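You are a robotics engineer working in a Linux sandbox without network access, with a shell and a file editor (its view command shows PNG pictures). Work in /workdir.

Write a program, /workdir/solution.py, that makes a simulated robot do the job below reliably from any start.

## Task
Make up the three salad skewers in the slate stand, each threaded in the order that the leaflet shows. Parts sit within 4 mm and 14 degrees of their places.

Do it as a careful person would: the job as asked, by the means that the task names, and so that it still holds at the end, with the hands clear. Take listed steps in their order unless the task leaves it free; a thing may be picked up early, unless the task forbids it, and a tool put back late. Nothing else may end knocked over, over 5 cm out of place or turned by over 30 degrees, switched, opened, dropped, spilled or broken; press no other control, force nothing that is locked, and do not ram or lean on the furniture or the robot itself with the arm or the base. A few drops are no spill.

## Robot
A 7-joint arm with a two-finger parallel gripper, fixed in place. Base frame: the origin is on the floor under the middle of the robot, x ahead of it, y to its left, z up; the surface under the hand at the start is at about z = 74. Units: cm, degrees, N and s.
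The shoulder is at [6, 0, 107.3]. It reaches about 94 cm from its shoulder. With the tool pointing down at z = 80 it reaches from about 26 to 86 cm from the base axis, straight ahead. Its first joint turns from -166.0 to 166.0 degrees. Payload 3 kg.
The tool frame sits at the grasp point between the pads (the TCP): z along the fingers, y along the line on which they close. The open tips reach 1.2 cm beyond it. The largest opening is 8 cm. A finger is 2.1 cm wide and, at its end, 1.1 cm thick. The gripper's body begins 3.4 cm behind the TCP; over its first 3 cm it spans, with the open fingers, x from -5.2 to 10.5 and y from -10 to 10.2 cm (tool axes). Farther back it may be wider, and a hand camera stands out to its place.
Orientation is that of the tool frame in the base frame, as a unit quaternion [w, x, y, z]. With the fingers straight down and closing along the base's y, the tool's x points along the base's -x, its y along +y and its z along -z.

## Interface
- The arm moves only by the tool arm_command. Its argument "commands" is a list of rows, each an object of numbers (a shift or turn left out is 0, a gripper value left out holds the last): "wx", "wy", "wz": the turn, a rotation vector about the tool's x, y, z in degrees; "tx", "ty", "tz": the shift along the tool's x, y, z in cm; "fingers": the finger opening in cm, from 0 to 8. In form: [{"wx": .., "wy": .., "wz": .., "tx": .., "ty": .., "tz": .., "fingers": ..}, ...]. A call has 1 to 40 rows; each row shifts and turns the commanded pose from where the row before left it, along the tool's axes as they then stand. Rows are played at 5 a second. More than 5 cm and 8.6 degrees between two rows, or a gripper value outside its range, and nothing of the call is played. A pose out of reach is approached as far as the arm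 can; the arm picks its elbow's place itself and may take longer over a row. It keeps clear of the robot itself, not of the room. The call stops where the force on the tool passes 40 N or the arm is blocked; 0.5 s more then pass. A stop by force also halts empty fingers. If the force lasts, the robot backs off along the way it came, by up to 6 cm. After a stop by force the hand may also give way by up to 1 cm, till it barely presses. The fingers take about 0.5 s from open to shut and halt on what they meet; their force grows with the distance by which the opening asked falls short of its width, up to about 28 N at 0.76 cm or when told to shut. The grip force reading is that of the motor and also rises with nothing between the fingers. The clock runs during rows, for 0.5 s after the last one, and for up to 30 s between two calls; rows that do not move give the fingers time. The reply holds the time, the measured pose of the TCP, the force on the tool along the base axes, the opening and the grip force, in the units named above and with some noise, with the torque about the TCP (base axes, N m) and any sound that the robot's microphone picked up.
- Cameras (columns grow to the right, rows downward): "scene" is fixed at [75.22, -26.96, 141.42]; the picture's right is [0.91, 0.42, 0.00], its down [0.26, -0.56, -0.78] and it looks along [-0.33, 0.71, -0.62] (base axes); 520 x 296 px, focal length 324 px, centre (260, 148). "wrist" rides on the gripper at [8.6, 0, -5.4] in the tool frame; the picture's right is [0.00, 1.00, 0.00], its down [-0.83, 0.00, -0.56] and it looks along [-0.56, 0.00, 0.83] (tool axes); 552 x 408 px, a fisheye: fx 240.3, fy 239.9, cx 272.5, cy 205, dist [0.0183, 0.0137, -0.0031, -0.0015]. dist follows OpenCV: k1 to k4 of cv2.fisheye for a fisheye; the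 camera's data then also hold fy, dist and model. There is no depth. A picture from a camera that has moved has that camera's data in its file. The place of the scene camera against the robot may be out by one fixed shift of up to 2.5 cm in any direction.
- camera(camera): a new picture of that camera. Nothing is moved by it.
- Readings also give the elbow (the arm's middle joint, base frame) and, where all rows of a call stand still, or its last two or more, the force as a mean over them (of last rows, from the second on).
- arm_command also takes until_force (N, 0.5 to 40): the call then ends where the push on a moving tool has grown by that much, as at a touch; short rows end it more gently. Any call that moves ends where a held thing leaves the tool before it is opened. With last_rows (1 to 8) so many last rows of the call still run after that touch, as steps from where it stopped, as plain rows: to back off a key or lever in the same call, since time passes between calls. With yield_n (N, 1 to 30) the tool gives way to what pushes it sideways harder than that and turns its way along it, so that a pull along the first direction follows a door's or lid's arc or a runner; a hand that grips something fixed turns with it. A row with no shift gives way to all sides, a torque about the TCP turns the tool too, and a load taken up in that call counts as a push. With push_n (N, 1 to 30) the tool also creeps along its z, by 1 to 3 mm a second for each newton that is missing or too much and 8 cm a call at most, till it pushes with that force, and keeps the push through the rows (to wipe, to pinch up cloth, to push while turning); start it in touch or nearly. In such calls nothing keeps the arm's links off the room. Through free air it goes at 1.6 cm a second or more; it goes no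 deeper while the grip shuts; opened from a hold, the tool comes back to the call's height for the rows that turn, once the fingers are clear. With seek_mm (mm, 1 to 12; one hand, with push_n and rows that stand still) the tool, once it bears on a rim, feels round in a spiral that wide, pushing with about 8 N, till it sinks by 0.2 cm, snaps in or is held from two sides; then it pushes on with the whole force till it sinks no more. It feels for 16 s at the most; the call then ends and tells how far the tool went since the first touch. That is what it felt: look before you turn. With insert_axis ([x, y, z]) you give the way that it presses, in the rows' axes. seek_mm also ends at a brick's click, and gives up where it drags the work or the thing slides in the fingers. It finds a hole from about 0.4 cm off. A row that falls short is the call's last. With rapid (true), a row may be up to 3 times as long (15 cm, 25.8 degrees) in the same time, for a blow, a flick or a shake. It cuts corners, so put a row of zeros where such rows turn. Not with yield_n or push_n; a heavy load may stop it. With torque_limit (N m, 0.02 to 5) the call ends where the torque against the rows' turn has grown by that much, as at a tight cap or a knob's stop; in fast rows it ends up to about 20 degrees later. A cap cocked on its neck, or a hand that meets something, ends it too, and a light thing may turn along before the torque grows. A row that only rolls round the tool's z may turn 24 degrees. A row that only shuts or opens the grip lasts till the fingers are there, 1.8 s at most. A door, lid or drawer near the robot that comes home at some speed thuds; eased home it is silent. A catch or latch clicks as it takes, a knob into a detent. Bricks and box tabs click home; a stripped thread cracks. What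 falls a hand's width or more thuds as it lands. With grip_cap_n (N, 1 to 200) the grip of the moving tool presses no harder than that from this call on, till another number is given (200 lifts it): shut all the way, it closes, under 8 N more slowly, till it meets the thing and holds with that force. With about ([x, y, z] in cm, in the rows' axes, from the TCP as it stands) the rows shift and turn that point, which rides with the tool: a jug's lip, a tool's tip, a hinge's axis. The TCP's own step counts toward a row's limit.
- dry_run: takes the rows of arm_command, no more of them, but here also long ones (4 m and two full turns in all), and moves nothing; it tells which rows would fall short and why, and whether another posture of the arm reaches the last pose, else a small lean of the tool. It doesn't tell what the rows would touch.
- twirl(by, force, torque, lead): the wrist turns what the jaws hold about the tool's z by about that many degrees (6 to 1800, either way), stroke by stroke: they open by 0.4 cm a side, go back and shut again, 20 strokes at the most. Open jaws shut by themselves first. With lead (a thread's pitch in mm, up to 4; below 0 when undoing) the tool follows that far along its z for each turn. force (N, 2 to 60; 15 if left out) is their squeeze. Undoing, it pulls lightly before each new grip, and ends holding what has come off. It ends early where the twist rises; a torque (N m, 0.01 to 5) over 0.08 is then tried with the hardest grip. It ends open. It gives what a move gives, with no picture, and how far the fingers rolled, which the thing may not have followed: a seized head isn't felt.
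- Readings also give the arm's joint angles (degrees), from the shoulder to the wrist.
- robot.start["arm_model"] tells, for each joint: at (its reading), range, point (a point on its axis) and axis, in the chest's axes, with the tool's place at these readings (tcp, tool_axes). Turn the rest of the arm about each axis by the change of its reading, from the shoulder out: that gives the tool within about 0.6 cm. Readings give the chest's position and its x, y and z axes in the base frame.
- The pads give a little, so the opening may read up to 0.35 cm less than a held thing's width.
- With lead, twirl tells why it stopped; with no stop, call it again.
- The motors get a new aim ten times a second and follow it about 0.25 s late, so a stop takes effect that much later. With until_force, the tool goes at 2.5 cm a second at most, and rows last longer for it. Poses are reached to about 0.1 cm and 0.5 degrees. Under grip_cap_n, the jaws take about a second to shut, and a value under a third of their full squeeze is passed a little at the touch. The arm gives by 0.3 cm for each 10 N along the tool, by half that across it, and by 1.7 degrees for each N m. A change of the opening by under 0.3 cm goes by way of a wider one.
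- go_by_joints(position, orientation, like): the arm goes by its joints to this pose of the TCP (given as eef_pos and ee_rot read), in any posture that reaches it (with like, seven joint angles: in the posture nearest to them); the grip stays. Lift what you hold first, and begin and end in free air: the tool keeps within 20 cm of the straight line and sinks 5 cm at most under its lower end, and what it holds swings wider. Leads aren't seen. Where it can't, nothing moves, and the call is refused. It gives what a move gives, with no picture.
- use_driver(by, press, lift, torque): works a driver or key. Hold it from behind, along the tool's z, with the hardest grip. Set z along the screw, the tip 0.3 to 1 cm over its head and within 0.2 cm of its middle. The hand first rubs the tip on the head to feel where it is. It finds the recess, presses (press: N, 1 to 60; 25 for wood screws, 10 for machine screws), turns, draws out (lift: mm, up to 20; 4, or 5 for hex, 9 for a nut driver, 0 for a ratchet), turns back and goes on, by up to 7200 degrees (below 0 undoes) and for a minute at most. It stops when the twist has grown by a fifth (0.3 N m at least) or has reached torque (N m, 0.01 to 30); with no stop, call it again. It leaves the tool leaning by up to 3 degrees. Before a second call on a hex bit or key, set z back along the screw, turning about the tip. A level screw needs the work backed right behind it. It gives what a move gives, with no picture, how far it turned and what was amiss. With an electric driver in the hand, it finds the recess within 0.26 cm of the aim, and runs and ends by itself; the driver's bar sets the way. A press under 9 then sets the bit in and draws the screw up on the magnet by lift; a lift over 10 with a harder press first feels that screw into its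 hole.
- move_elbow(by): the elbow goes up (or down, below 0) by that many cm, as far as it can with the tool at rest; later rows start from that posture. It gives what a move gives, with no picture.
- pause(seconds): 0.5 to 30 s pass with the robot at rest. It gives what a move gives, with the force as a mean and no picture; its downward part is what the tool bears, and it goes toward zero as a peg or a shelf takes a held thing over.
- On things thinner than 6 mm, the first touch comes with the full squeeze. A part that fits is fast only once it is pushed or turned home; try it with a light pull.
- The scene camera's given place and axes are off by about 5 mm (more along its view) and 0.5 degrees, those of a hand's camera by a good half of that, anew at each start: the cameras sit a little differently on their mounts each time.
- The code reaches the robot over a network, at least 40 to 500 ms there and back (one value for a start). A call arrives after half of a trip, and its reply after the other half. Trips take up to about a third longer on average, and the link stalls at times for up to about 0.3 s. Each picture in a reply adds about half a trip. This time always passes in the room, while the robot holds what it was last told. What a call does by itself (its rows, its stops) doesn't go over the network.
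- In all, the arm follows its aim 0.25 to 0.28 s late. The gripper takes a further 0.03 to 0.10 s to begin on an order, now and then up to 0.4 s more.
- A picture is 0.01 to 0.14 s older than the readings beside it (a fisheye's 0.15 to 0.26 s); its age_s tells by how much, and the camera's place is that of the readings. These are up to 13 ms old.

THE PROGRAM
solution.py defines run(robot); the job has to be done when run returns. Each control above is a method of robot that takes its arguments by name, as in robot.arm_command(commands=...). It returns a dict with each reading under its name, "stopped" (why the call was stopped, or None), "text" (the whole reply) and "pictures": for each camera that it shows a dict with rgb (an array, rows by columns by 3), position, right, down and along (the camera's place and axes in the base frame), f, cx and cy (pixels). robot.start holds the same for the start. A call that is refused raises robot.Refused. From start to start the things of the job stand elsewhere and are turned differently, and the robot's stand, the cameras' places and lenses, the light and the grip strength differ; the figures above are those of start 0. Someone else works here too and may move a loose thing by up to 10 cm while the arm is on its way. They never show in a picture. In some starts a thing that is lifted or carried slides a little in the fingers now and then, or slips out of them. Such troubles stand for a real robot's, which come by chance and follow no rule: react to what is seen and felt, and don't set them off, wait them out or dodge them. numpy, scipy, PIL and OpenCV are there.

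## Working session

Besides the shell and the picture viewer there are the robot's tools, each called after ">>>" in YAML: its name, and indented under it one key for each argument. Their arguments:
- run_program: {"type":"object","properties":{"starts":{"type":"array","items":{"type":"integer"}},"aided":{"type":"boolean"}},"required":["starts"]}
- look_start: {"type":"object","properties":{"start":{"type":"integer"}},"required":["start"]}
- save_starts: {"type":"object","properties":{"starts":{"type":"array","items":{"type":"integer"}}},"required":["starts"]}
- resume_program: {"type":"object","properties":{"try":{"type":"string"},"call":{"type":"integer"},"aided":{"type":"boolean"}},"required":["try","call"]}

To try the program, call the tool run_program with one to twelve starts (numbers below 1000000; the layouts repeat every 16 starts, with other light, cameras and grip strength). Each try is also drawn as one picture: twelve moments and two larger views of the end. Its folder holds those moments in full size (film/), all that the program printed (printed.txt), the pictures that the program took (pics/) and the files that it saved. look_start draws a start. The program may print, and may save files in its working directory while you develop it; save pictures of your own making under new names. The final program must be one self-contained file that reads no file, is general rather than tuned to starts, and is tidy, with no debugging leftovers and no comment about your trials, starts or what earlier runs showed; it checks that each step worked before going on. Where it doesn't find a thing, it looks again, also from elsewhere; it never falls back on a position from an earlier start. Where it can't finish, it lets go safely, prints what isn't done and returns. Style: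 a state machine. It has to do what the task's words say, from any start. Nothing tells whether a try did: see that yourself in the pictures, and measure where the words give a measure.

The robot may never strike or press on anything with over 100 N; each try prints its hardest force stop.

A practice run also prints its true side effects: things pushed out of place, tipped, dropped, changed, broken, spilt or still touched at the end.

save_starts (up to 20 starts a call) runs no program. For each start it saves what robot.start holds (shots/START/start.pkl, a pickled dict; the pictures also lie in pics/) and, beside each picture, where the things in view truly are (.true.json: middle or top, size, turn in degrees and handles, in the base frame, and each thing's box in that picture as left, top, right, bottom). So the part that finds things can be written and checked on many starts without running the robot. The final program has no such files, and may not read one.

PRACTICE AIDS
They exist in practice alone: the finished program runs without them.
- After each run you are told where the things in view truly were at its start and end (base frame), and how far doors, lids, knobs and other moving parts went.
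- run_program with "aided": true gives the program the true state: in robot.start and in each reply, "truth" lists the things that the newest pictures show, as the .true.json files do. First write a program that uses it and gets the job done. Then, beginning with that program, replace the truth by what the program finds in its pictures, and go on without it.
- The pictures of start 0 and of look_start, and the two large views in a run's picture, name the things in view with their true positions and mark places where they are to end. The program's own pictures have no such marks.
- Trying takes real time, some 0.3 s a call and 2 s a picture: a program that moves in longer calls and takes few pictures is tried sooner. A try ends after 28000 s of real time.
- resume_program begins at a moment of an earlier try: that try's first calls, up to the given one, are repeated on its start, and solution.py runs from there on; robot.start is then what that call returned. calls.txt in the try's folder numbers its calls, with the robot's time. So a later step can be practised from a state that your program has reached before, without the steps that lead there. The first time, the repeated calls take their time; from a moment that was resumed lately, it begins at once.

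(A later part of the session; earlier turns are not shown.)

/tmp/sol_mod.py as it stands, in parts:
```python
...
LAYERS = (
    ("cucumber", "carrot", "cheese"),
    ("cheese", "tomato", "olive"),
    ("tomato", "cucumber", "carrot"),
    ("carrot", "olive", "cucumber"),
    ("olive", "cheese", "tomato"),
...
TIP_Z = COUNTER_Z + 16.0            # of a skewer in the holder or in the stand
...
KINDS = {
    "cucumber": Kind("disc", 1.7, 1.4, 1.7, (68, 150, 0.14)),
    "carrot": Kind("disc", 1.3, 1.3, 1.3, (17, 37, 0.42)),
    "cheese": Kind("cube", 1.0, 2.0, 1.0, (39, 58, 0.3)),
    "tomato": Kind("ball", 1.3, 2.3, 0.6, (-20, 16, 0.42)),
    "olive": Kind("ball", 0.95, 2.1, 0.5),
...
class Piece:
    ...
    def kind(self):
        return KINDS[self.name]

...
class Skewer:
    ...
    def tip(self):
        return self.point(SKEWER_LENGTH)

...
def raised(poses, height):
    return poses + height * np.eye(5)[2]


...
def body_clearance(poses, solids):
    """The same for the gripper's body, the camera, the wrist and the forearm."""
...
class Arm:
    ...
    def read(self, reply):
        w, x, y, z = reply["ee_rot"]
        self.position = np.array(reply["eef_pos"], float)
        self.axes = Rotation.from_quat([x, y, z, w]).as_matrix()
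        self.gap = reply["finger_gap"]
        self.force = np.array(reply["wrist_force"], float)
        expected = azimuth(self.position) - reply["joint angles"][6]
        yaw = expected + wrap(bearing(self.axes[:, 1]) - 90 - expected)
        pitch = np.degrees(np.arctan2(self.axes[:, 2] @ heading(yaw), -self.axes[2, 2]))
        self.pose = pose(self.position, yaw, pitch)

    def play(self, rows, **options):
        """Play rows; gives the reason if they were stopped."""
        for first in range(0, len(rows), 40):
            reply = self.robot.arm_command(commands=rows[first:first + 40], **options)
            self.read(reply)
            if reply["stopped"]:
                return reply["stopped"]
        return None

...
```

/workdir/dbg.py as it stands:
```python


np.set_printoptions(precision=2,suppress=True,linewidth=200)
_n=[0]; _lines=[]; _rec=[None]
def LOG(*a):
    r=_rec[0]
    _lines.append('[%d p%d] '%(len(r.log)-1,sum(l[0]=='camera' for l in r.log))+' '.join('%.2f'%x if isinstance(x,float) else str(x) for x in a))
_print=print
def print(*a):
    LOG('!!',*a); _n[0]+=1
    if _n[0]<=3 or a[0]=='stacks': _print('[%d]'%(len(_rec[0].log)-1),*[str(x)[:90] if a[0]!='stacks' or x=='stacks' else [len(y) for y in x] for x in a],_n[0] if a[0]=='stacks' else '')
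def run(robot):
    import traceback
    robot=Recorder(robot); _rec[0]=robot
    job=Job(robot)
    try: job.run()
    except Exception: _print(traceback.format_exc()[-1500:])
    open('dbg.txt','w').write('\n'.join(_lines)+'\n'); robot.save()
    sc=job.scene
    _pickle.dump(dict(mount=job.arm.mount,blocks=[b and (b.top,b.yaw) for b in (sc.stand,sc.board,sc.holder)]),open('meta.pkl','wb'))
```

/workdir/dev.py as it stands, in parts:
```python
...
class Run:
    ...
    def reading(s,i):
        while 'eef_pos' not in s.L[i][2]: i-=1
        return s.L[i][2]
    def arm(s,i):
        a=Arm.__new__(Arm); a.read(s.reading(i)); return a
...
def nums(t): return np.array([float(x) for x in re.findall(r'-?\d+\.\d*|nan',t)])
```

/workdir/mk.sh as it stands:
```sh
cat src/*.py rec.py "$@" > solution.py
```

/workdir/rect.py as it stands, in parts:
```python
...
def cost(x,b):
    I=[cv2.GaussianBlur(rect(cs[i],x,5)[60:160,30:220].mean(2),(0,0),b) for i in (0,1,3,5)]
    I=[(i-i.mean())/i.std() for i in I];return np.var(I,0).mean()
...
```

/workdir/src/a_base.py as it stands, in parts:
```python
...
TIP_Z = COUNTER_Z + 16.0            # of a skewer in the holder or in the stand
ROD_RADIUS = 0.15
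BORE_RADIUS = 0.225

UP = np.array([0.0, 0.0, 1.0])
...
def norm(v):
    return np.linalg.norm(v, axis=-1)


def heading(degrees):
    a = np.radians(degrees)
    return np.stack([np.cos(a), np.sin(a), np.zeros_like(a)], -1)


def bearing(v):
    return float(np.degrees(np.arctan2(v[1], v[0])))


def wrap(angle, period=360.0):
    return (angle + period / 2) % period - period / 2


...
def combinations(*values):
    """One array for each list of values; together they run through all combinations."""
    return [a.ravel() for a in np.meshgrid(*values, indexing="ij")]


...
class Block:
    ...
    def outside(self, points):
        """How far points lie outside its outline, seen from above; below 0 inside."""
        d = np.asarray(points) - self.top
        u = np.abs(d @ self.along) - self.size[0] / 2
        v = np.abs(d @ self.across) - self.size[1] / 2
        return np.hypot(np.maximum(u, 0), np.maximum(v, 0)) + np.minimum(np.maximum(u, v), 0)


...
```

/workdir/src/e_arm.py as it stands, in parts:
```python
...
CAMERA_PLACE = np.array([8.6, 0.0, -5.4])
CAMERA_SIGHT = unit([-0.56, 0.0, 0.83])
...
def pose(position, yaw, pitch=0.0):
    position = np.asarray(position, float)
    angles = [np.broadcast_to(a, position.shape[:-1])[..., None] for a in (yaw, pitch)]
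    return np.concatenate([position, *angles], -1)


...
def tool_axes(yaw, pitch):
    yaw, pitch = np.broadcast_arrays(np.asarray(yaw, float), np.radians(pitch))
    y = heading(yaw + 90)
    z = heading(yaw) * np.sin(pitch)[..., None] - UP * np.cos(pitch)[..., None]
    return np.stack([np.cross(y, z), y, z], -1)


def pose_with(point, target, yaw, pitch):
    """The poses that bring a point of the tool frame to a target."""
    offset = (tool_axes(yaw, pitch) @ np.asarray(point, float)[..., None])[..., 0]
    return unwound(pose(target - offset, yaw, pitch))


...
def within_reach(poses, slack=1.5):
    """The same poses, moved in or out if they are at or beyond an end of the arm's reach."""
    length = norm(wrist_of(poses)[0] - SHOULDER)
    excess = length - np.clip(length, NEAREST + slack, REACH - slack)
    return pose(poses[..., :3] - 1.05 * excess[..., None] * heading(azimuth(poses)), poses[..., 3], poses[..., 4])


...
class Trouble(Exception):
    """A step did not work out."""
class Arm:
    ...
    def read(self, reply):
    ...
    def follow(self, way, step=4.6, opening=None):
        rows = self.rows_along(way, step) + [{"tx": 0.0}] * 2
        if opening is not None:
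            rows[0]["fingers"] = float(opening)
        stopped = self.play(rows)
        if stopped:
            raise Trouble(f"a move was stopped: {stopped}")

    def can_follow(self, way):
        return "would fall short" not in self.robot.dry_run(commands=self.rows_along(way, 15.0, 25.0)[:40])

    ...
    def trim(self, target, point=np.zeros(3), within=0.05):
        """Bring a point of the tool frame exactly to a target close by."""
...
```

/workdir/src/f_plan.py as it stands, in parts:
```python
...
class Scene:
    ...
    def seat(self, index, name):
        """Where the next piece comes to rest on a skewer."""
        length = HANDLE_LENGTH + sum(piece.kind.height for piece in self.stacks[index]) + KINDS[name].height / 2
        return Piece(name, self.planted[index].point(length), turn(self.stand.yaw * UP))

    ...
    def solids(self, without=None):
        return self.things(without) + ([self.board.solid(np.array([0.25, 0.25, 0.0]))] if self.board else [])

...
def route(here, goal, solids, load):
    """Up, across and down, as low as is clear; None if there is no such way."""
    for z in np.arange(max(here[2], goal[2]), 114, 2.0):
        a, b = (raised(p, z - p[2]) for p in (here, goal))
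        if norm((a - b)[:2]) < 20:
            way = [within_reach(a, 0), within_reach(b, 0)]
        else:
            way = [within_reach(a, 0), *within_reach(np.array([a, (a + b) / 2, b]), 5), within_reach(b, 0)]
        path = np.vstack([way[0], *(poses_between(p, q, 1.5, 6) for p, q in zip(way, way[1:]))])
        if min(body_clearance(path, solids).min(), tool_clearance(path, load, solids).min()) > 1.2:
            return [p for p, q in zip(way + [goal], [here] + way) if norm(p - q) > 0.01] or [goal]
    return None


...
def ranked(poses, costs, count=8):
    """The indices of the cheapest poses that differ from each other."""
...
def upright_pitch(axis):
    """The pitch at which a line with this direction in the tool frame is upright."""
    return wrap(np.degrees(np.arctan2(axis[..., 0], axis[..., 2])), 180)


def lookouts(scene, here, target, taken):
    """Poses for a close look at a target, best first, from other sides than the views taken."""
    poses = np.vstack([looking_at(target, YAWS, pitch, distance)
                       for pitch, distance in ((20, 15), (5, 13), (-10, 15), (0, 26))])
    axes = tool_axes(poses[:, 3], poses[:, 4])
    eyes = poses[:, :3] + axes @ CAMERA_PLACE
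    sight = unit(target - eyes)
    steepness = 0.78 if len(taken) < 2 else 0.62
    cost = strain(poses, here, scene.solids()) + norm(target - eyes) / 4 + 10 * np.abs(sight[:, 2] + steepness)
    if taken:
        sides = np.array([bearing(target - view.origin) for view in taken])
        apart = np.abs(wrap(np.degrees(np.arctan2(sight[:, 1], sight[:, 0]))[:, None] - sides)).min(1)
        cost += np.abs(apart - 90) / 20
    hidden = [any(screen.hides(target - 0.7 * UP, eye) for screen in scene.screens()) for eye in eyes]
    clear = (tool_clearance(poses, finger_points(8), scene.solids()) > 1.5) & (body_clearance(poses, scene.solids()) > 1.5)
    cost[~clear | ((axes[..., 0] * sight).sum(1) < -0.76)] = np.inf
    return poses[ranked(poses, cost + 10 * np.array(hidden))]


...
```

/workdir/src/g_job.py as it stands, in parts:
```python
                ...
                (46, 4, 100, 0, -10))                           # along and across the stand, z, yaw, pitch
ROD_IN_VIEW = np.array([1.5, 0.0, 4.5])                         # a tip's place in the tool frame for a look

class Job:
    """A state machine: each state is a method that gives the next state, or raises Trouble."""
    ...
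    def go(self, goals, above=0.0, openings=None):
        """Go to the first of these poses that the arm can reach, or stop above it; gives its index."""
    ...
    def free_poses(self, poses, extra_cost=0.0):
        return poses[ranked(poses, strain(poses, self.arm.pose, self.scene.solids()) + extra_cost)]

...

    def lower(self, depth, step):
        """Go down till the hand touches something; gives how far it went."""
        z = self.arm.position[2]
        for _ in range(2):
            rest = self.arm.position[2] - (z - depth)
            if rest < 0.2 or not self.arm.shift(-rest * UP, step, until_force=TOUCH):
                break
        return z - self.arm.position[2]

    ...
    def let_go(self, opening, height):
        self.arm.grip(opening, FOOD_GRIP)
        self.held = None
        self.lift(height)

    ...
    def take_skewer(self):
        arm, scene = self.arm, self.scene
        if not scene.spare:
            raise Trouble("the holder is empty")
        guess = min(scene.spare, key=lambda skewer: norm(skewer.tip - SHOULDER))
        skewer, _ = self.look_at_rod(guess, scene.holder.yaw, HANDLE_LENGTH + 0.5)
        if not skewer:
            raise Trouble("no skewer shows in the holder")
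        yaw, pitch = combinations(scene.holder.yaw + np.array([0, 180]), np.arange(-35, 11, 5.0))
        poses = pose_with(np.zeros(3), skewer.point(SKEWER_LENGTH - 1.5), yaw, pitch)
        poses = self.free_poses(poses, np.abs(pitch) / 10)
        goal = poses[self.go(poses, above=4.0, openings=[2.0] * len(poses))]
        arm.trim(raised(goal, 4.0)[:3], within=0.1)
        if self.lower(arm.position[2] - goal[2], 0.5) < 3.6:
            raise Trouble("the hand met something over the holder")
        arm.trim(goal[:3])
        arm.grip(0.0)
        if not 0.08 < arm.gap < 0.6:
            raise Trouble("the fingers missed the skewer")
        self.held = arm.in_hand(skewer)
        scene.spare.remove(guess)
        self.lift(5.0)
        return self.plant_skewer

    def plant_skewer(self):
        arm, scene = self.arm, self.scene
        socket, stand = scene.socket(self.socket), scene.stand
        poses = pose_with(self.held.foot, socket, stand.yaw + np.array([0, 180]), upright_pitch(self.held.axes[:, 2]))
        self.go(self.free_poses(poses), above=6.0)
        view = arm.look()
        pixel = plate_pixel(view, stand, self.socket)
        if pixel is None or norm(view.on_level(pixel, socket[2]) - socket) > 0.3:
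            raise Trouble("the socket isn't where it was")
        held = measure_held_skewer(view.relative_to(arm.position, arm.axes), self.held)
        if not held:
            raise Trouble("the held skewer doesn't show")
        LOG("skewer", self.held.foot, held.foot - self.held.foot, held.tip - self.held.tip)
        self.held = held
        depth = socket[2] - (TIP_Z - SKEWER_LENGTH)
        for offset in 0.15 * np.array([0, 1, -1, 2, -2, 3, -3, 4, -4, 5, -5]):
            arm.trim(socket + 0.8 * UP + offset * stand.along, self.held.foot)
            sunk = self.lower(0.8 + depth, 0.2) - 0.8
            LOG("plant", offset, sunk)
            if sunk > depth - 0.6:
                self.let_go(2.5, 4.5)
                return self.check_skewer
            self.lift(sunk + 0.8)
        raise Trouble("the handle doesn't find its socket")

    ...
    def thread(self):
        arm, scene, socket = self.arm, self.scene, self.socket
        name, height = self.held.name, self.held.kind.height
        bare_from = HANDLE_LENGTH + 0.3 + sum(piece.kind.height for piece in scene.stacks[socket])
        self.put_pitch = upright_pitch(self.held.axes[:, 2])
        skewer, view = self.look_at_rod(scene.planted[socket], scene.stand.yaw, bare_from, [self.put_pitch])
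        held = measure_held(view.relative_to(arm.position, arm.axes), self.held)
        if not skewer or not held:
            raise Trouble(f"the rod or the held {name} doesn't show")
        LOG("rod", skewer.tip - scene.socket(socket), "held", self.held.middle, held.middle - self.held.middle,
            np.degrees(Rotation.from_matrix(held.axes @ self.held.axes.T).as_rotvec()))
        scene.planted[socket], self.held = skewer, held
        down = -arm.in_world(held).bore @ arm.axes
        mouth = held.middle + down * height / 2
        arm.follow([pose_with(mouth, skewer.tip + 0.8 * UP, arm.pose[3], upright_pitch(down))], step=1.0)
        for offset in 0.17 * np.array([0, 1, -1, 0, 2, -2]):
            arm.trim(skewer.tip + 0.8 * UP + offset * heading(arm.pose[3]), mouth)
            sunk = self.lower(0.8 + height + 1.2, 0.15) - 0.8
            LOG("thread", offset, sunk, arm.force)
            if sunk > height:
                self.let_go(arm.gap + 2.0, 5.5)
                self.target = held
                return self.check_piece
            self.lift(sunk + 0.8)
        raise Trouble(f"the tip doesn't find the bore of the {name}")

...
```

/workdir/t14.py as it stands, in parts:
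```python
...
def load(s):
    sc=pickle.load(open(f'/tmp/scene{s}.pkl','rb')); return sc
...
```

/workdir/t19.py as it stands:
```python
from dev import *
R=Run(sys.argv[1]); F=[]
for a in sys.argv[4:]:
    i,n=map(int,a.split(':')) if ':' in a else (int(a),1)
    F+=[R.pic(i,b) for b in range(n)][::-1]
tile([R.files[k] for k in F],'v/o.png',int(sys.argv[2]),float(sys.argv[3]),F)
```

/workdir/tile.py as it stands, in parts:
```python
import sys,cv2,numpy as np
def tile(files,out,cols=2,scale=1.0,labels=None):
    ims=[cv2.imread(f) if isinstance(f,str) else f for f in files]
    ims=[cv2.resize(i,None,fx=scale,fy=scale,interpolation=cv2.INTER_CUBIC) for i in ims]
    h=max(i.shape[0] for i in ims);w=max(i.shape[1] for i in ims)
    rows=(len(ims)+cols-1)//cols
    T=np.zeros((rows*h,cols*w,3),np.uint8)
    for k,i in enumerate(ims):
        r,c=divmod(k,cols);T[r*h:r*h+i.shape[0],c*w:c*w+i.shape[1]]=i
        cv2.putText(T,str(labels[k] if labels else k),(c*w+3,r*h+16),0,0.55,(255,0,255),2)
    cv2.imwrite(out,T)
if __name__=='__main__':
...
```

```bash
cd /workdir && python3 - <<'EOF'
from dev import *
R=Run('014_start1')
for i,l in R.lines: print(i,l[:110])
for i in list(range(102,118))+list(range(172,184)):
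    n,k,rep=R.L[i]
    print(i,n,R.arm(i).pose if n=='arm_command' else rep['text'][:260].replace('\n',' ') if n=='dry_run' else '', R.reading(i)['joint angles'] if n=='arm_command' else '')
EOF
grep -v "^\[[0-9]* p[0-9]*\] \(rod\|check\|thread\|grasp\)" runs/014_start5/dbg.txt | cut -c1-120
```

```text
60 skewer [ 0.04  0.05 13.5 ] [ 0.   -0.13  0.  ] [-0.    0.03  0.  ]
62 plant 0.00 2.25
88 skewer [ 2.35 -0.07 13.3 ] [ 0.   -0.03 -0.  ] [ 0.  -0.1 -0. ]
96 plant 0.00 2.42
115 !! take_skewer: no free way for the arm
126 !! take_skewer: no free way for the arm
182 !! take_skewer: the fingers missed the skewer
193 !! take_skewer: no free way for the arm
230 !! take_skewer: no free way for the arm
240 !! take_skewer: no free way for the arm
277 !! take_skewer: no free way for the arm
287 !! take_skewer: no free way for the arm
324 !! take_skewer: no free way for the arm
325 !! stacks [[], [], []]
102 dry_run every row is in reach 
103 arm_command [22.46 64.73 94.49 44.67 -0.11] [66.0, 28.6, 11.2, 98.2, -6.4, 53.9, 35.0]
104 camera  
105 dry_run every row is in reach 
106 arm_command [ 5.16 82.58 94.85 98.95 14.81] [77.8, 55.0, 21.5, 59.1, -18.6, 54.1, -1.6]
107 camera  
108 dry_run every row is in reach 
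109 arm_command [  5.12  79.46  94.58 154.13  15.42] [66.8, 57.1, 36.9, 60.7, -18.1, 62.9, -59.3]
110 camera  
111 dry_run would fall short: row 2, 3, 4 (row 2: the arm is stretched; short by 0.5 cm and 8.0 degrees; another posture of the arm reaches the last pose) 
112 dry_run would fall short: row 2, 3 (row 2: the arm is stretched; short by 0.5 cm and 8.0 degrees; another posture of the arm reaches the last pose) 
113 dry_run would fall short: row 2, 3 (row 2: the arm is stretched; short by 0.5 cm and 8.0 degrees; another posture of the arm reaches the last pose) 
114 dry_run would fall short: row 3 (row 3: the arm is stretched; short by 1.0 cm and 19.0 degrees; another posture of the arm reaches the last pose) 
115 dry_run would fall short: row 2, 3 (row 2: the arm is stretched; short by 0.3 cm and 3.0 degrees; another posture of the arm reaches the last pose) 
116 dry_run every row is in reach 
117 arm_command [ 5.2  82.57 94.83 99.07 15.08] [77.8, 54.8, 21.3, 59.6, -18.2, 53.5, -1.8]
172 arm_command [  5.2   80.45  94.07 181.72  -0.47] [85.4, 68.7, 17.8, 29.4, -17.2, 82.8, -87.6]
173 arm_command [  5.27  80.45  89.59 181.72  -0.47] [83.8, 68.0, 18.0, 37.7, -17.8, 75.6, -86.5]
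174 arm_command [  5.25  80.52  89.58 181.83  -0.46] [84.1, 68.6, 18.0, 36.5, -17.7, 76.1, -86.7]
175 arm_command [  5.08  80.91  89.53 181.49  -0.47] [86.5, 74.3, 16.3, 25.6, -16.4, 80.3, -87.8]
176 arm_command [  5.1   80.91  89.53 181.49  -0.47] [86.5, 74.2, 16.3, 25.7, -16.4, 80.3, -87.8]
177 arm_command [  5.02  80.97  89.52 181.49  -0.47] [86.5, 74.0, 16.1, 26.2, -16.2, 79.9, -87.8]
178 arm_command [  5.02  80.98  89.51 181.49  -0.47] [86.5, 73.9, 15.9, 26.3, -16.0, 79.8, -87.8]
179 arm_command [  5.05  80.98  89.51 181.49  -0.47] [87.3, 72.4, 11.7, 28.7, -11.8, 78.5, -88.4]
180 arm_command [  5.05  81.05  89.51 181.49  -0.47] [88.2, 72.5, 8.9, 28.4, -9.2, 78.4, -89.0]
181 arm_command [  5.05  81.05  89.51 181.49  -0.47] [88.2, 72.5, 8.9, 28.3, -9.2, 78.4, -89.0]
182 arm_command [  5.09  81.07  89.51 181.61  -0.48] [87.8, 70.7, 9.1, 31.8, -9.3, 76.6, -88.8]
183 arm_command [  5.05  80.94  89.54 181.61  -0.47] [88.4, 72.7, 8.3, 27.9, -8.6, 79.0, -89.1]
[63 p19] skewer [ 0.07 -0.08 13.48] [-0.    0.09  0.  ] [ 0.   -0.01  0.  ]
[71 p19] plant 0.00 2.27
[100 p24] skewer [-0.01  0.02 13.53] [-0.    0.02 -0.  ] [-0.    0.07 -0.  ]
[104 p24] plant 0.00 2.31
[130 p29] skewer [-0.03 -0.04 13.53] [-0.    0.07  0.  ] [-0.    0.04  0.  ]
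[138 p29] plant 0.00 2.36
[152 p33] piece cucumber [64.56 49.46 74.68] 0.00 2 2.00
[177 p39] piece carrot [57.23 27.71 75.78] 0.00 2 2.00
[204 p45] piece cheese [52.12 20.19 76.16] 0.00 2 2.00
[234 p51] piece cheese [54.32 47.29 76.15] 0.00 2 2.00
[270 p57] piece tomato [42.51 60.21 75.11] 0.00 2 2.00
[298 p63] piece olive [35.43 37.87 76.24] 0.00 2 2.00
[325 p69] piece tomato [46.03 54.86 76.31] 0.00 2 2.00
[349 p75] piece cucumber [70.52 34.52 74.65] 0.00 2 2.00
[373 p81] piece carrot [45.05 30.26 75.82] 0.00 2 2.00
[396 p87] gone carrot [63.05 57.06 75.  ]
[396 p87] !! choose: no carrot is in sight
[397 p87] !! choose: no carrot is in sight
[431 p98] gone carrot [63.05 57.06 75.  ]
[431 p98] !! choose: no carrot is in sight
[432 p98] !! choose: no carrot is in sight
[466 p109] gone carrot [62.88 56.88 75.  ]
[466 p109] !! choose: no carrot is in sight
[467 p109] !! choose: no carrot is in sight
[501 p120] piece carrot [63.01 57.02 74.59] 0.00 2 2.00
[541 p128] piece olive [42.76 16.76 74.87] 87.49 4 1.52
[551 p129] put [ 45.8   38.19  76.69 210.     0.  ]
[566 p133] piece olive [46.   38.21 76.08] 88.11 4 1.99
[577 p134] put [ 46.41  38.76  76.98  45.   -50.  ]
[586 p136] piece olive [46.12 38.47 76.23] 0.00 2 2.00
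[610 p142] piece cucumber [33.58 55.85 74.65] 0.00 2 2.00
[634 p148] piece olive [34.15 48.06 75.03] 0.00 2 2.00
[658 p154] piece cheese [38.89 20.56 74.97] 0.00 2 2.00
[691 p160] piece tomato [68.02 40.33 75.17] 0.00 2 2.00
[716 p164] !! stacks [['cucumber', 'cheese', 'tomato', 'carrot', 'olive'], ['carrot', 'tomato', 'cucumber', 'olive', 'ch
```

```bash
cd /workdir && python3 t19.py 014_start5 3 0.7 396:2 431:2 501:2; cat > t22.py <<'EOF'
from dev import *
import collections
H=collections.Counter(); P=collections.Counter(); C=[]; D={}
for d in sorted(glob.glob('runs/'+sys.argv[1]+'_*')):
    R=Run(d); n=0; m=0
    for i,l in R.lines:
        if l.startswith('piece'): name=l.split()[1]
        if l.startswith('rod'): n=0; D.setdefault(name,[]).append(nums(l)[6:12])
        if l.startswith('thread'):
            n+=1
            if nums(l)[1]>1.2: H[(name,n)]+=1
        if l.startswith('skewer'): m=0
        if l.startswith('plant'):
            m+=1
            if nums(l)[-1]>1.5: P[m]+=1
        if l.startswith('check'): C.append(nums(l)[0])
print(sorted(H.items())); print('plant',sorted(P.items())); print('check',np.sort(C)[:8])
for k,v in D.items(): print(k,len(v),np.median(v,0),np.std(v,0),np.abs(v).max(0))
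EOF
python3 t22.py 014
```

```text
[(('carrot', 1), 8), (('carrot', 2), 1), (('cheese', 1), 8), (('cheese', 2), 1), (('cucumber', 1), 8), (('cucumber', 2), 1), (('olive', 1), 9), (('tomato', 1), 7), (('tomato', 2), 2)]
plant [(1, 16)]
check [0.98 0.98 0.98 0.99 0.99 0.99 0.99 0.99]
cucumber 9 [ 0.03  0.08  0.   -0.02  2.55 -0.36] [0.17 0.04 0.   0.05 0.82 0.26] [0.39 0.14 0.   0.07 3.93 0.72]
carrot 9 [-0.04  0.12  0.   -0.02  1.33  0.09] [0.04 0.05 0.   0.04 1.63 1.67] [0.12 0.14 0.   0.07 4.77 5.21]
cheese 9 [-0.03  0.09  0.   -0.02 -1.64  0.72] [0.12 0.06 0.   0.01 1.32 0.55] [0.3  0.18 0.   0.03 3.57 0.89]
tomato 9 [-0.11  0.09  0.    0.02  0.65  0.1 ] [0.14 0.03 0.   0.02 0.38 0.38] [0.31 0.12 0.   0.04 1.12 0.69]
olive 9 [ 0.05  0.09  0.   -0.02  0.86 -0.16] [0.07 0.05 0.   0.02 1.01 0.3 ] [0.21 0.15 0.   0.06 3.38 0.64]
```

View /workdir/v/o.png

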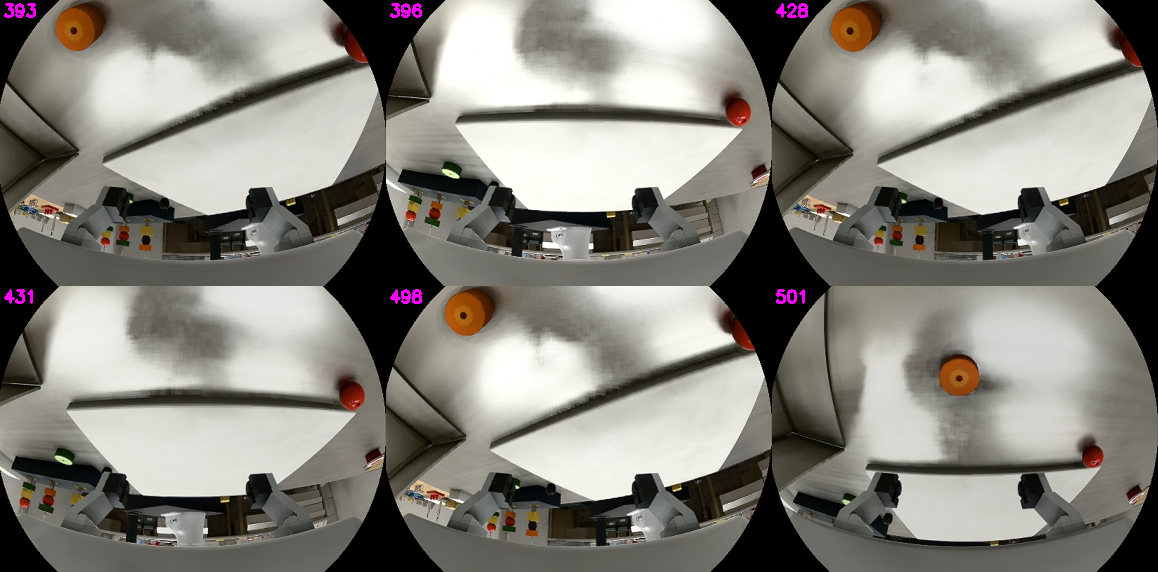

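```bash
cd /workdir && python3 - <<'EOF'
p='src/a_base.py'; s=open(p).read()
s=s.replace("ROD_RADIUS = 0.15\n","ROD_RADIUS = 0.15\nROD_FACET = 11.25                   # from the handle's faces to the nearest flats of the 16-sided rod\n").replace("BORE_RADIUS = 0.225\n","")
open(p,'w').write(s)
p='src/f_plan.py'; s=open(p).read()
a=s.index("        if norm((a - b)[:2]) < 20:"); b=s.index("        path = np.vstack")
s=s[:a]+'''        line = np.linspace(a, b, 5)
        detour = [] if np.allclose(within_reach(line, 1)[1:-1], line[1:-1]) else within_reach(line, 4)
        way = [within_reach(a, 0), *detour, within_reach(b, 0)]
'''+s[b:]
s=s.replace("for pitch, distance in ((20, 15), (5, 13), (-10, 15), (0, 26))])","for pitch, distance in ((20, 15), (5, 13), (-10, 15), (-25, 15), (20, 24), (0, 26), (-20, 26))])")
s=s.replace('''    cost[~clear | ((axes[..., 0] * sight).sum(1) < -0.76)] = np.inf
    return poses[ranked(poses, cost + 10 * np.array(hidden))]''','''    seen_at = (sight[:, None] @ axes)[:, 0]
    off_centre = np.degrees(norm(seen_at - CAMERA_SIGHT))
    cost[~clear | (seen_at[:, 0] < -0.68) | (off_centre > 28)] = np.inf
    return poses[ranked(poses, cost + off_centre / 15 + 10 * np.array(hidden))]''')
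open(p,'w').write(s)
p='src/e_arm.py'; s=open(p).read()
s=s.replace('''            raise Trouble(f"a move was stopped: {stopped}")
''','''            raise Trouble(f"a move was stopped: {stopped}")
        if norm((self.pose - way[-1]) / [1.5, 1.5, 1.5, 3, 3]) > 1:
            raise Trouble("a move fell short")
''')
open(p,'w').write(s)
p='src/g_job.py'; s=open(p).read()
s=s.replace("yaw, pitch = combinations(scene.holder.yaw + np.array([0, 180]), np.arange(-35, 11, 5.0))","yaw, pitch = combinations(scene.holder.yaw + ROD_FACET * np.array([-1, 1, 15, 17]), np.arange(-35, 11, 5.0))")
s=s.replace('''        poses = pose_with(self.held.foot, socket, stand.yaw + np.array([0, 180]), upright_pitch(self.held.axes[:, 2]))
        self.go(self.free_poses(poses), above=6.0)
''','''        pitch = upright_pitch(self.held.axes[:, 2])
        twist = bearing(tool_axes(0.0, pitch) @ self.held.axes[:, 0])
        poses = self.free_poses(pose_with(self.held.foot, socket, stand.yaw - twist + np.array([0, 180]), pitch))
        yaw = poses[self.go(poses, above=6.0), 3]
''')
a=s.index("        for offset in 0.15 * np.array"); b=s.index("            sunk = self.lower(0.8 + depth")
s=s[:a]+'''        for offset, twist in SOCKET_SEARCH:
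            self.aim(held.foot, socket + 0.8 * UP + offset * stand.along, yaw + twist, pitch)
'''+s[b:]
s=s.replace('LOG("plant", offset, sunk)','LOG("plant", float(offset), float(twist), sunk)')
s=s.replace('''        arm.follow([pose_with(mouth, skewer.tip + 0.8 * UP, arm.pose[3], upright_pitch(down))], step=1.0)
        for offset in 0.17 * np.array([0, 1, -1, 0, 2, -2]):
            arm.trim(skewer.tip + 0.8 * UP + offset * heading(arm.pose[3]), mouth)
''','''        yaw = arm.pose[3]
        for offset in BORE_SEARCH:
            self.aim(mouth, skewer.tip + 0.8 * UP + offset * heading(yaw), yaw, upright_pitch(down))
''').replace('LOG("thread", offset,','LOG("thread", float(offset),')
s=s.replace('''    def lower(self''','''    def aim(self, point, target, yaw, pitch):
        """Bring a point of the tool frame exactly to a target close by."""
        self.arm.follow([pose_with(point, target, yaw, pitch)], step=1.0)
        self.arm.trim(target, point)

    def lower(self''')
s=s.replace('''ROD_IN_VIEW =''','''SOCKET_SEARCH = ((0, 0), (0.15, 0), (-0.15, 0), (0, 10), (0, -10), (0.3, 0), (-0.3, 0), (0, 20), (0, -20),
                 (0.45, 0), (-0.45, 0), (0.6, 0), (-0.6, 0))    # shift along the slot, twist
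BORE_SEARCH = (0, 0.17, -0.17, 0, 0.34, -0.34)                  # shift along the camera's view
ROD_IN_VIEW =''')
open(p,'w').write(s)
EOF
cat > t23.py <<'EOF'
# disturbances: changes of true places of loose things, and of held things in the hand
from dev import *
for d in sorted(glob.glob('runs/'+sys.argv[1]+('_*' if '_' not in sys.argv[1] else ''))):
    R=Run(d); known=[]; prev=None; out=[]; closed=False; last=None
    for i,(n,k,rep) in enumerate(R.L):
        if n=='arm_command' and 'grip_cap_n' in k: closed=k['commands'][0]['fingers']==0; prev=None
        if rep.get('stopped') and 'as much as was asked' not in rep['stopped']: out.append(f"{i}: STOP {rep['stopped'][:110]}")
        if 'sound' in rep.get('text','') or 'heard' in rep.get('text',''): out.append(f"{i}: "+' '.join(l for l in rep['text'].split('\n') if 'sound' in l or 'heard' in l)[:80])
        T=rep.get('truth')
        if not T or n=='dry_run': continue
        a=R.arm(i)
        if closed and n=='arm_command':
            H=[t for t in T if norm(np.array(t['centre'])-a.position)<(7.5 if a.gap<.6 else 2.2) and ('skewer' in t['name'])==(a.gap<.6)]
            if H:
                t=min(H,key=lambda t:norm((np.array(t['centre'])-a.position)[:2])); c=(np.array(t['centre'])-a.position)@a.axes
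                if prev is not None and norm(c-prev)>0.3: out.append(f"{i}: slide {t['name']} {c-prev} tilt {t['tilt']}")
                prev=c
        for t in T:
            c=np.array(t['centre'])
            if c[2]>77.5 and 'skewer' not in t['name'] or norm(c-a.position)<(9 if 'skewer' in t['name'] else 4): continue
            if not any(w in t['name'] for w in ('skewer','chunk','cube','tomato','olive','slate','garnish')): continue
            if not any(q['name']==t['name'] and norm(c-q['centre'])<0.5 for q in known):
                if sum(q['name']==t['name'] for q in known)>=(3 if any(w in t['name'] for w in ('steel','chunk','cube','tomato','olive')) else 1) and not (R.stand.outside(c)<0 and 'steel' in t['name']):
                    if not any(l.startswith('put') and norm(nums(l)[:2]-c[:2])<2.5 for _,l in R.lines): out.append(f"{i}: new place {t['name']} {c} tilt {t['tilt']}")
                known.append(t)
    print(d[5:],*out[:int(sys.argv[2]) if len(sys.argv)>2 else 8],sep='\n    ')
EOF
python3 t23.py 014; sed -i 's/if l.startswith(.plant.):/if l.startswith("plant "):/' t22.py; cat > t24.py <<'EOF'
from dev import *
here=pose([40,40,95],45,0)
for s in range(16):
    f=f'/tmp/scene{s}.pkl'
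    if not os.path.exists(f): continue
    sc=pickle.load(open(f,'rb'))
    for p in sc.loose: p.tries=0
    for p in sc.loose:
        if p.doubt>.4: continue
        V=[]; B=[]
        for k in range(4):
            L=lookouts(sc,here,p.middle,V)
            if not len(L): B.append(None); break
            e=L[0][:3]+tool_axes(*L[0][3:])@CAMERA_PLACE; V.append(type('V',(),dict(origin=e))); B.append((round(bearing(p.middle-e)),round(norm(p.middle-e))))
        if None in B or abs(abs(wrap(B[0][0]-B[1][0]))-90)>35 or max(b[1] for b in B[:2])>17: print(s,p.name,p.middle,B)
EOF
timeout 550 python3 t24.py
```

```text
014_start1
014_start10
014_start11
014_start14
    194: heard: thud
014_start15
014_start2
    180: heard: thud
014_start3
014_start4
014_start5
014_start7
014_start8
014_start9
0 cheese [41.9 54.2 75. ] [(30, 13), (-120, 13), (165, 15), (-165, 15)]
2 olive [14.7 48.5 75. ] [(45, 13), (90, 13), (180, 13), (0, 15)]
3 carrot [66.1 62.4 74.6] [(71, 16), (0, 24), (30, 24), (45, 24)]
3 tomato [21.3 53.  75.1] [(45, 13), (30, 13), (90, 15), (0, 15)]
3 carrot [24.9 46.4 74.6] [(45, 13), (90, 13), (180, 13), (-15, 15)]
4 cheese [24.3 61.2 75. ] [(45, 13), (0, 13), (-105, 15), (165, 15)]
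6 tomato [27.9 68.9 75.1] [(45, 13), (90, 13), (180, 13), (-15, 15)]
10 carrot [22.2 51.1 74.6] [(45, 13), (30, 13), (90, 15), (0, 15)]
10 cucumber [31.6 65.4 74.7] [(45, 13), (135, 26), (-139, 14), (180, 15)]
12 cheese [27.3 41.2 75. ] [(60, 13), (45, 13), (0, 15), (150, 24)]
15 carrot [18.1 35.1 74.6] [(45, 13), (90, 13), (165, 15), (0, 15)]
15 olive [10.  40.7 75. ] [(45, 13), (75, 13), (0, 15), (105, 15)]
```

```bash
cd /workdir && python3 - <<'EOF'
p='src/f_plan.py'; s=open(p).read()
s=s.replace("cost += np.abs(apart - 90) / 20","cost += np.where(apart < 90, ((90 - apart) / 30) ** 2, (apart - 90) / 20)")
s+='''

def threading_depth(scene, level, seat):
    """How far a piece can be led down from the pose at which its lower face is level with the tip."""
    depths = np.arange(seat.kind.height + 0.8, TIP_Z - seat.middle[2] + seat.kind.height / 2 - 0.3, 0.1)
    clear = body_clearance(np.array([raised(level, -depth) for depth in depths]), scene.solids()) > 0.5
    return depths[max(np.cumprod(clear).sum() - 1, 0)]
'''
open(p,'w').write(s)
p='src/g_job.py'; s=open(p).read()
s=s.replace('''        yaw = arm.pose[3]
        for offset in BORE_SEARCH:
            self.aim(mouth, skewer.tip + 0.8 * UP + offset * heading(yaw), yaw, upright_pitch(down))
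            sunk = self.lower(0.8 + height + 1.2, 0.15) - 0.8
''','''        yaw, pitch = arm.pose[3], upright_pitch(down)
        depth = threading_depth(scene, pose_with(mouth, skewer.tip, yaw, pitch), scene.seat(socket, name))
        for offset in BORE_SEARCH:
            self.aim(mouth, skewer.tip + 0.8 * UP + offset * heading(yaw), yaw, pitch)
            sunk = self.lower(0.8 + depth, 0.15) - 0.8
''').replace('LOG("thread", float(offset), sunk,','LOG("thread", float(offset), sunk, depth,').replace("self.let_go(arm.gap + 2.0, 5.5)","self.let_go(arm.gap + 2.0, TIP_Z + 4 - arm.position[2])")
open(p,'w').write(s)
p='dbg.py'; s=open(p).read()
s=s.replace("    LOG('!!',*a);","    LOG('!!',*a); j=_rec[1]; _snap.append((len(_rec[0].log)-1,copy.deepcopy(dict(scene=vars(j.scene),held=j.held,target=j.target,pose=j.arm.pose,socket=j.socket))));")
s=s.replace("_rec=[None]","_rec=[None,None]; _snap=[]").replace("job=Job(robot)","job=Job(robot); _rec[1]=job")
s=s.replace("    sc=job.scene\n",'''    sc=job.scene
    def plain(x):
        if isinstance(x,(Piece,Skewer,Block,Solid)): return ('@',type(x).__name__,{k:plain(v) for k,v in vars(x).items()})
        if isinstance(x,dict): return {k:plain(v) for k,v in x.items()}
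        if isinstance(x,list): return [plain(v) for v in x]
        return x
    _pickle.dump({i:plain(d) for i,d in _snap},open('snap.pkl','wb'))
''').replace("if _n[0]<=3 or","if _n[0]<=2 or")
open(p,'w').write(s)
open('dev.py','a').write('''
def snap(R,i):
    def back(x):
        if isinstance(x,tuple) and len(x)==3 and isinstance(x[0],str) and x[0]=='@': return getattr(S,x[1])(**{k:back(v) for k,v in x[2].items()})
        if isinstance(x,dict): return {k:back(v) for k,v in x.items()}
        if isinstance(x,list): return [back(v) for v in x]
        return x
    d=back(pickle.load(open(R.d+'/snap.pkl','rb'))[i]); sc=Scene(); vars(sc).update(d['scene']); d['scene']=sc; return d
''')
EOF
python3 - <<'EOF'
import sys; sys.path.insert(0,'/workdir')
from dev import *
sc=pickle.load(open('/tmp/scene0.pkl','rb'))
for layer in LAYERS:
  out=[]
  for k,name in enumerate(layer):
    for pitch in (-25,-5,5):
        h=KINDS[name].height; down=-tool_axes(45.,pitch)[2]; mouth=np.array([0,0,.7])+down*h/2
        lv=pose_with(mouth,sc.planted[k].tip,45.,pitch); d=threading_depth(sc,lv,sc.seat(k,name)); out.append('%.1f/%.1f'%(d-h,lv[2]-d))
    sc.stacks[k].append(sc.seat(k,name))
  print(out)
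EOF
sh mk.sh dbg.py
```

```text
['3.1/86.8', '2.8/87.2', '2.8/87.2', '3.1/86.9', '2.9/87.1', '2.9/87.1', '2.8/86.8', '2.5/87.2', '2.5/87.2']
['2.8/86.8', '2.5/87.2', '2.5/87.2', '2.6/86.9', '2.4/87.1', '2.4/87.1', '2.7/86.9', '2.5/87.1', '2.5/87.1']
['2.6/86.9', '2.4/87.1', '2.4/87.1', '3.1/86.8', '2.8/87.2', '2.8/87.2', '3.1/86.9', '2.9/87.1', '2.9/87.1']
['3.1/86.9', '2.9/87.1', '2.9/87.1', '2.7/86.9', '2.5/87.1', '2.5/87.1', '3.1/86.8', '2.8/87.2', '2.8/87.2']
['1.6/88.0', '1.6/88.0', '1.6/88.0', '1.6/88.0', '1.6/88.1', '1.6/88.1', '1.6/87.9', '1.6/87.9', '1.6/87.9']
```

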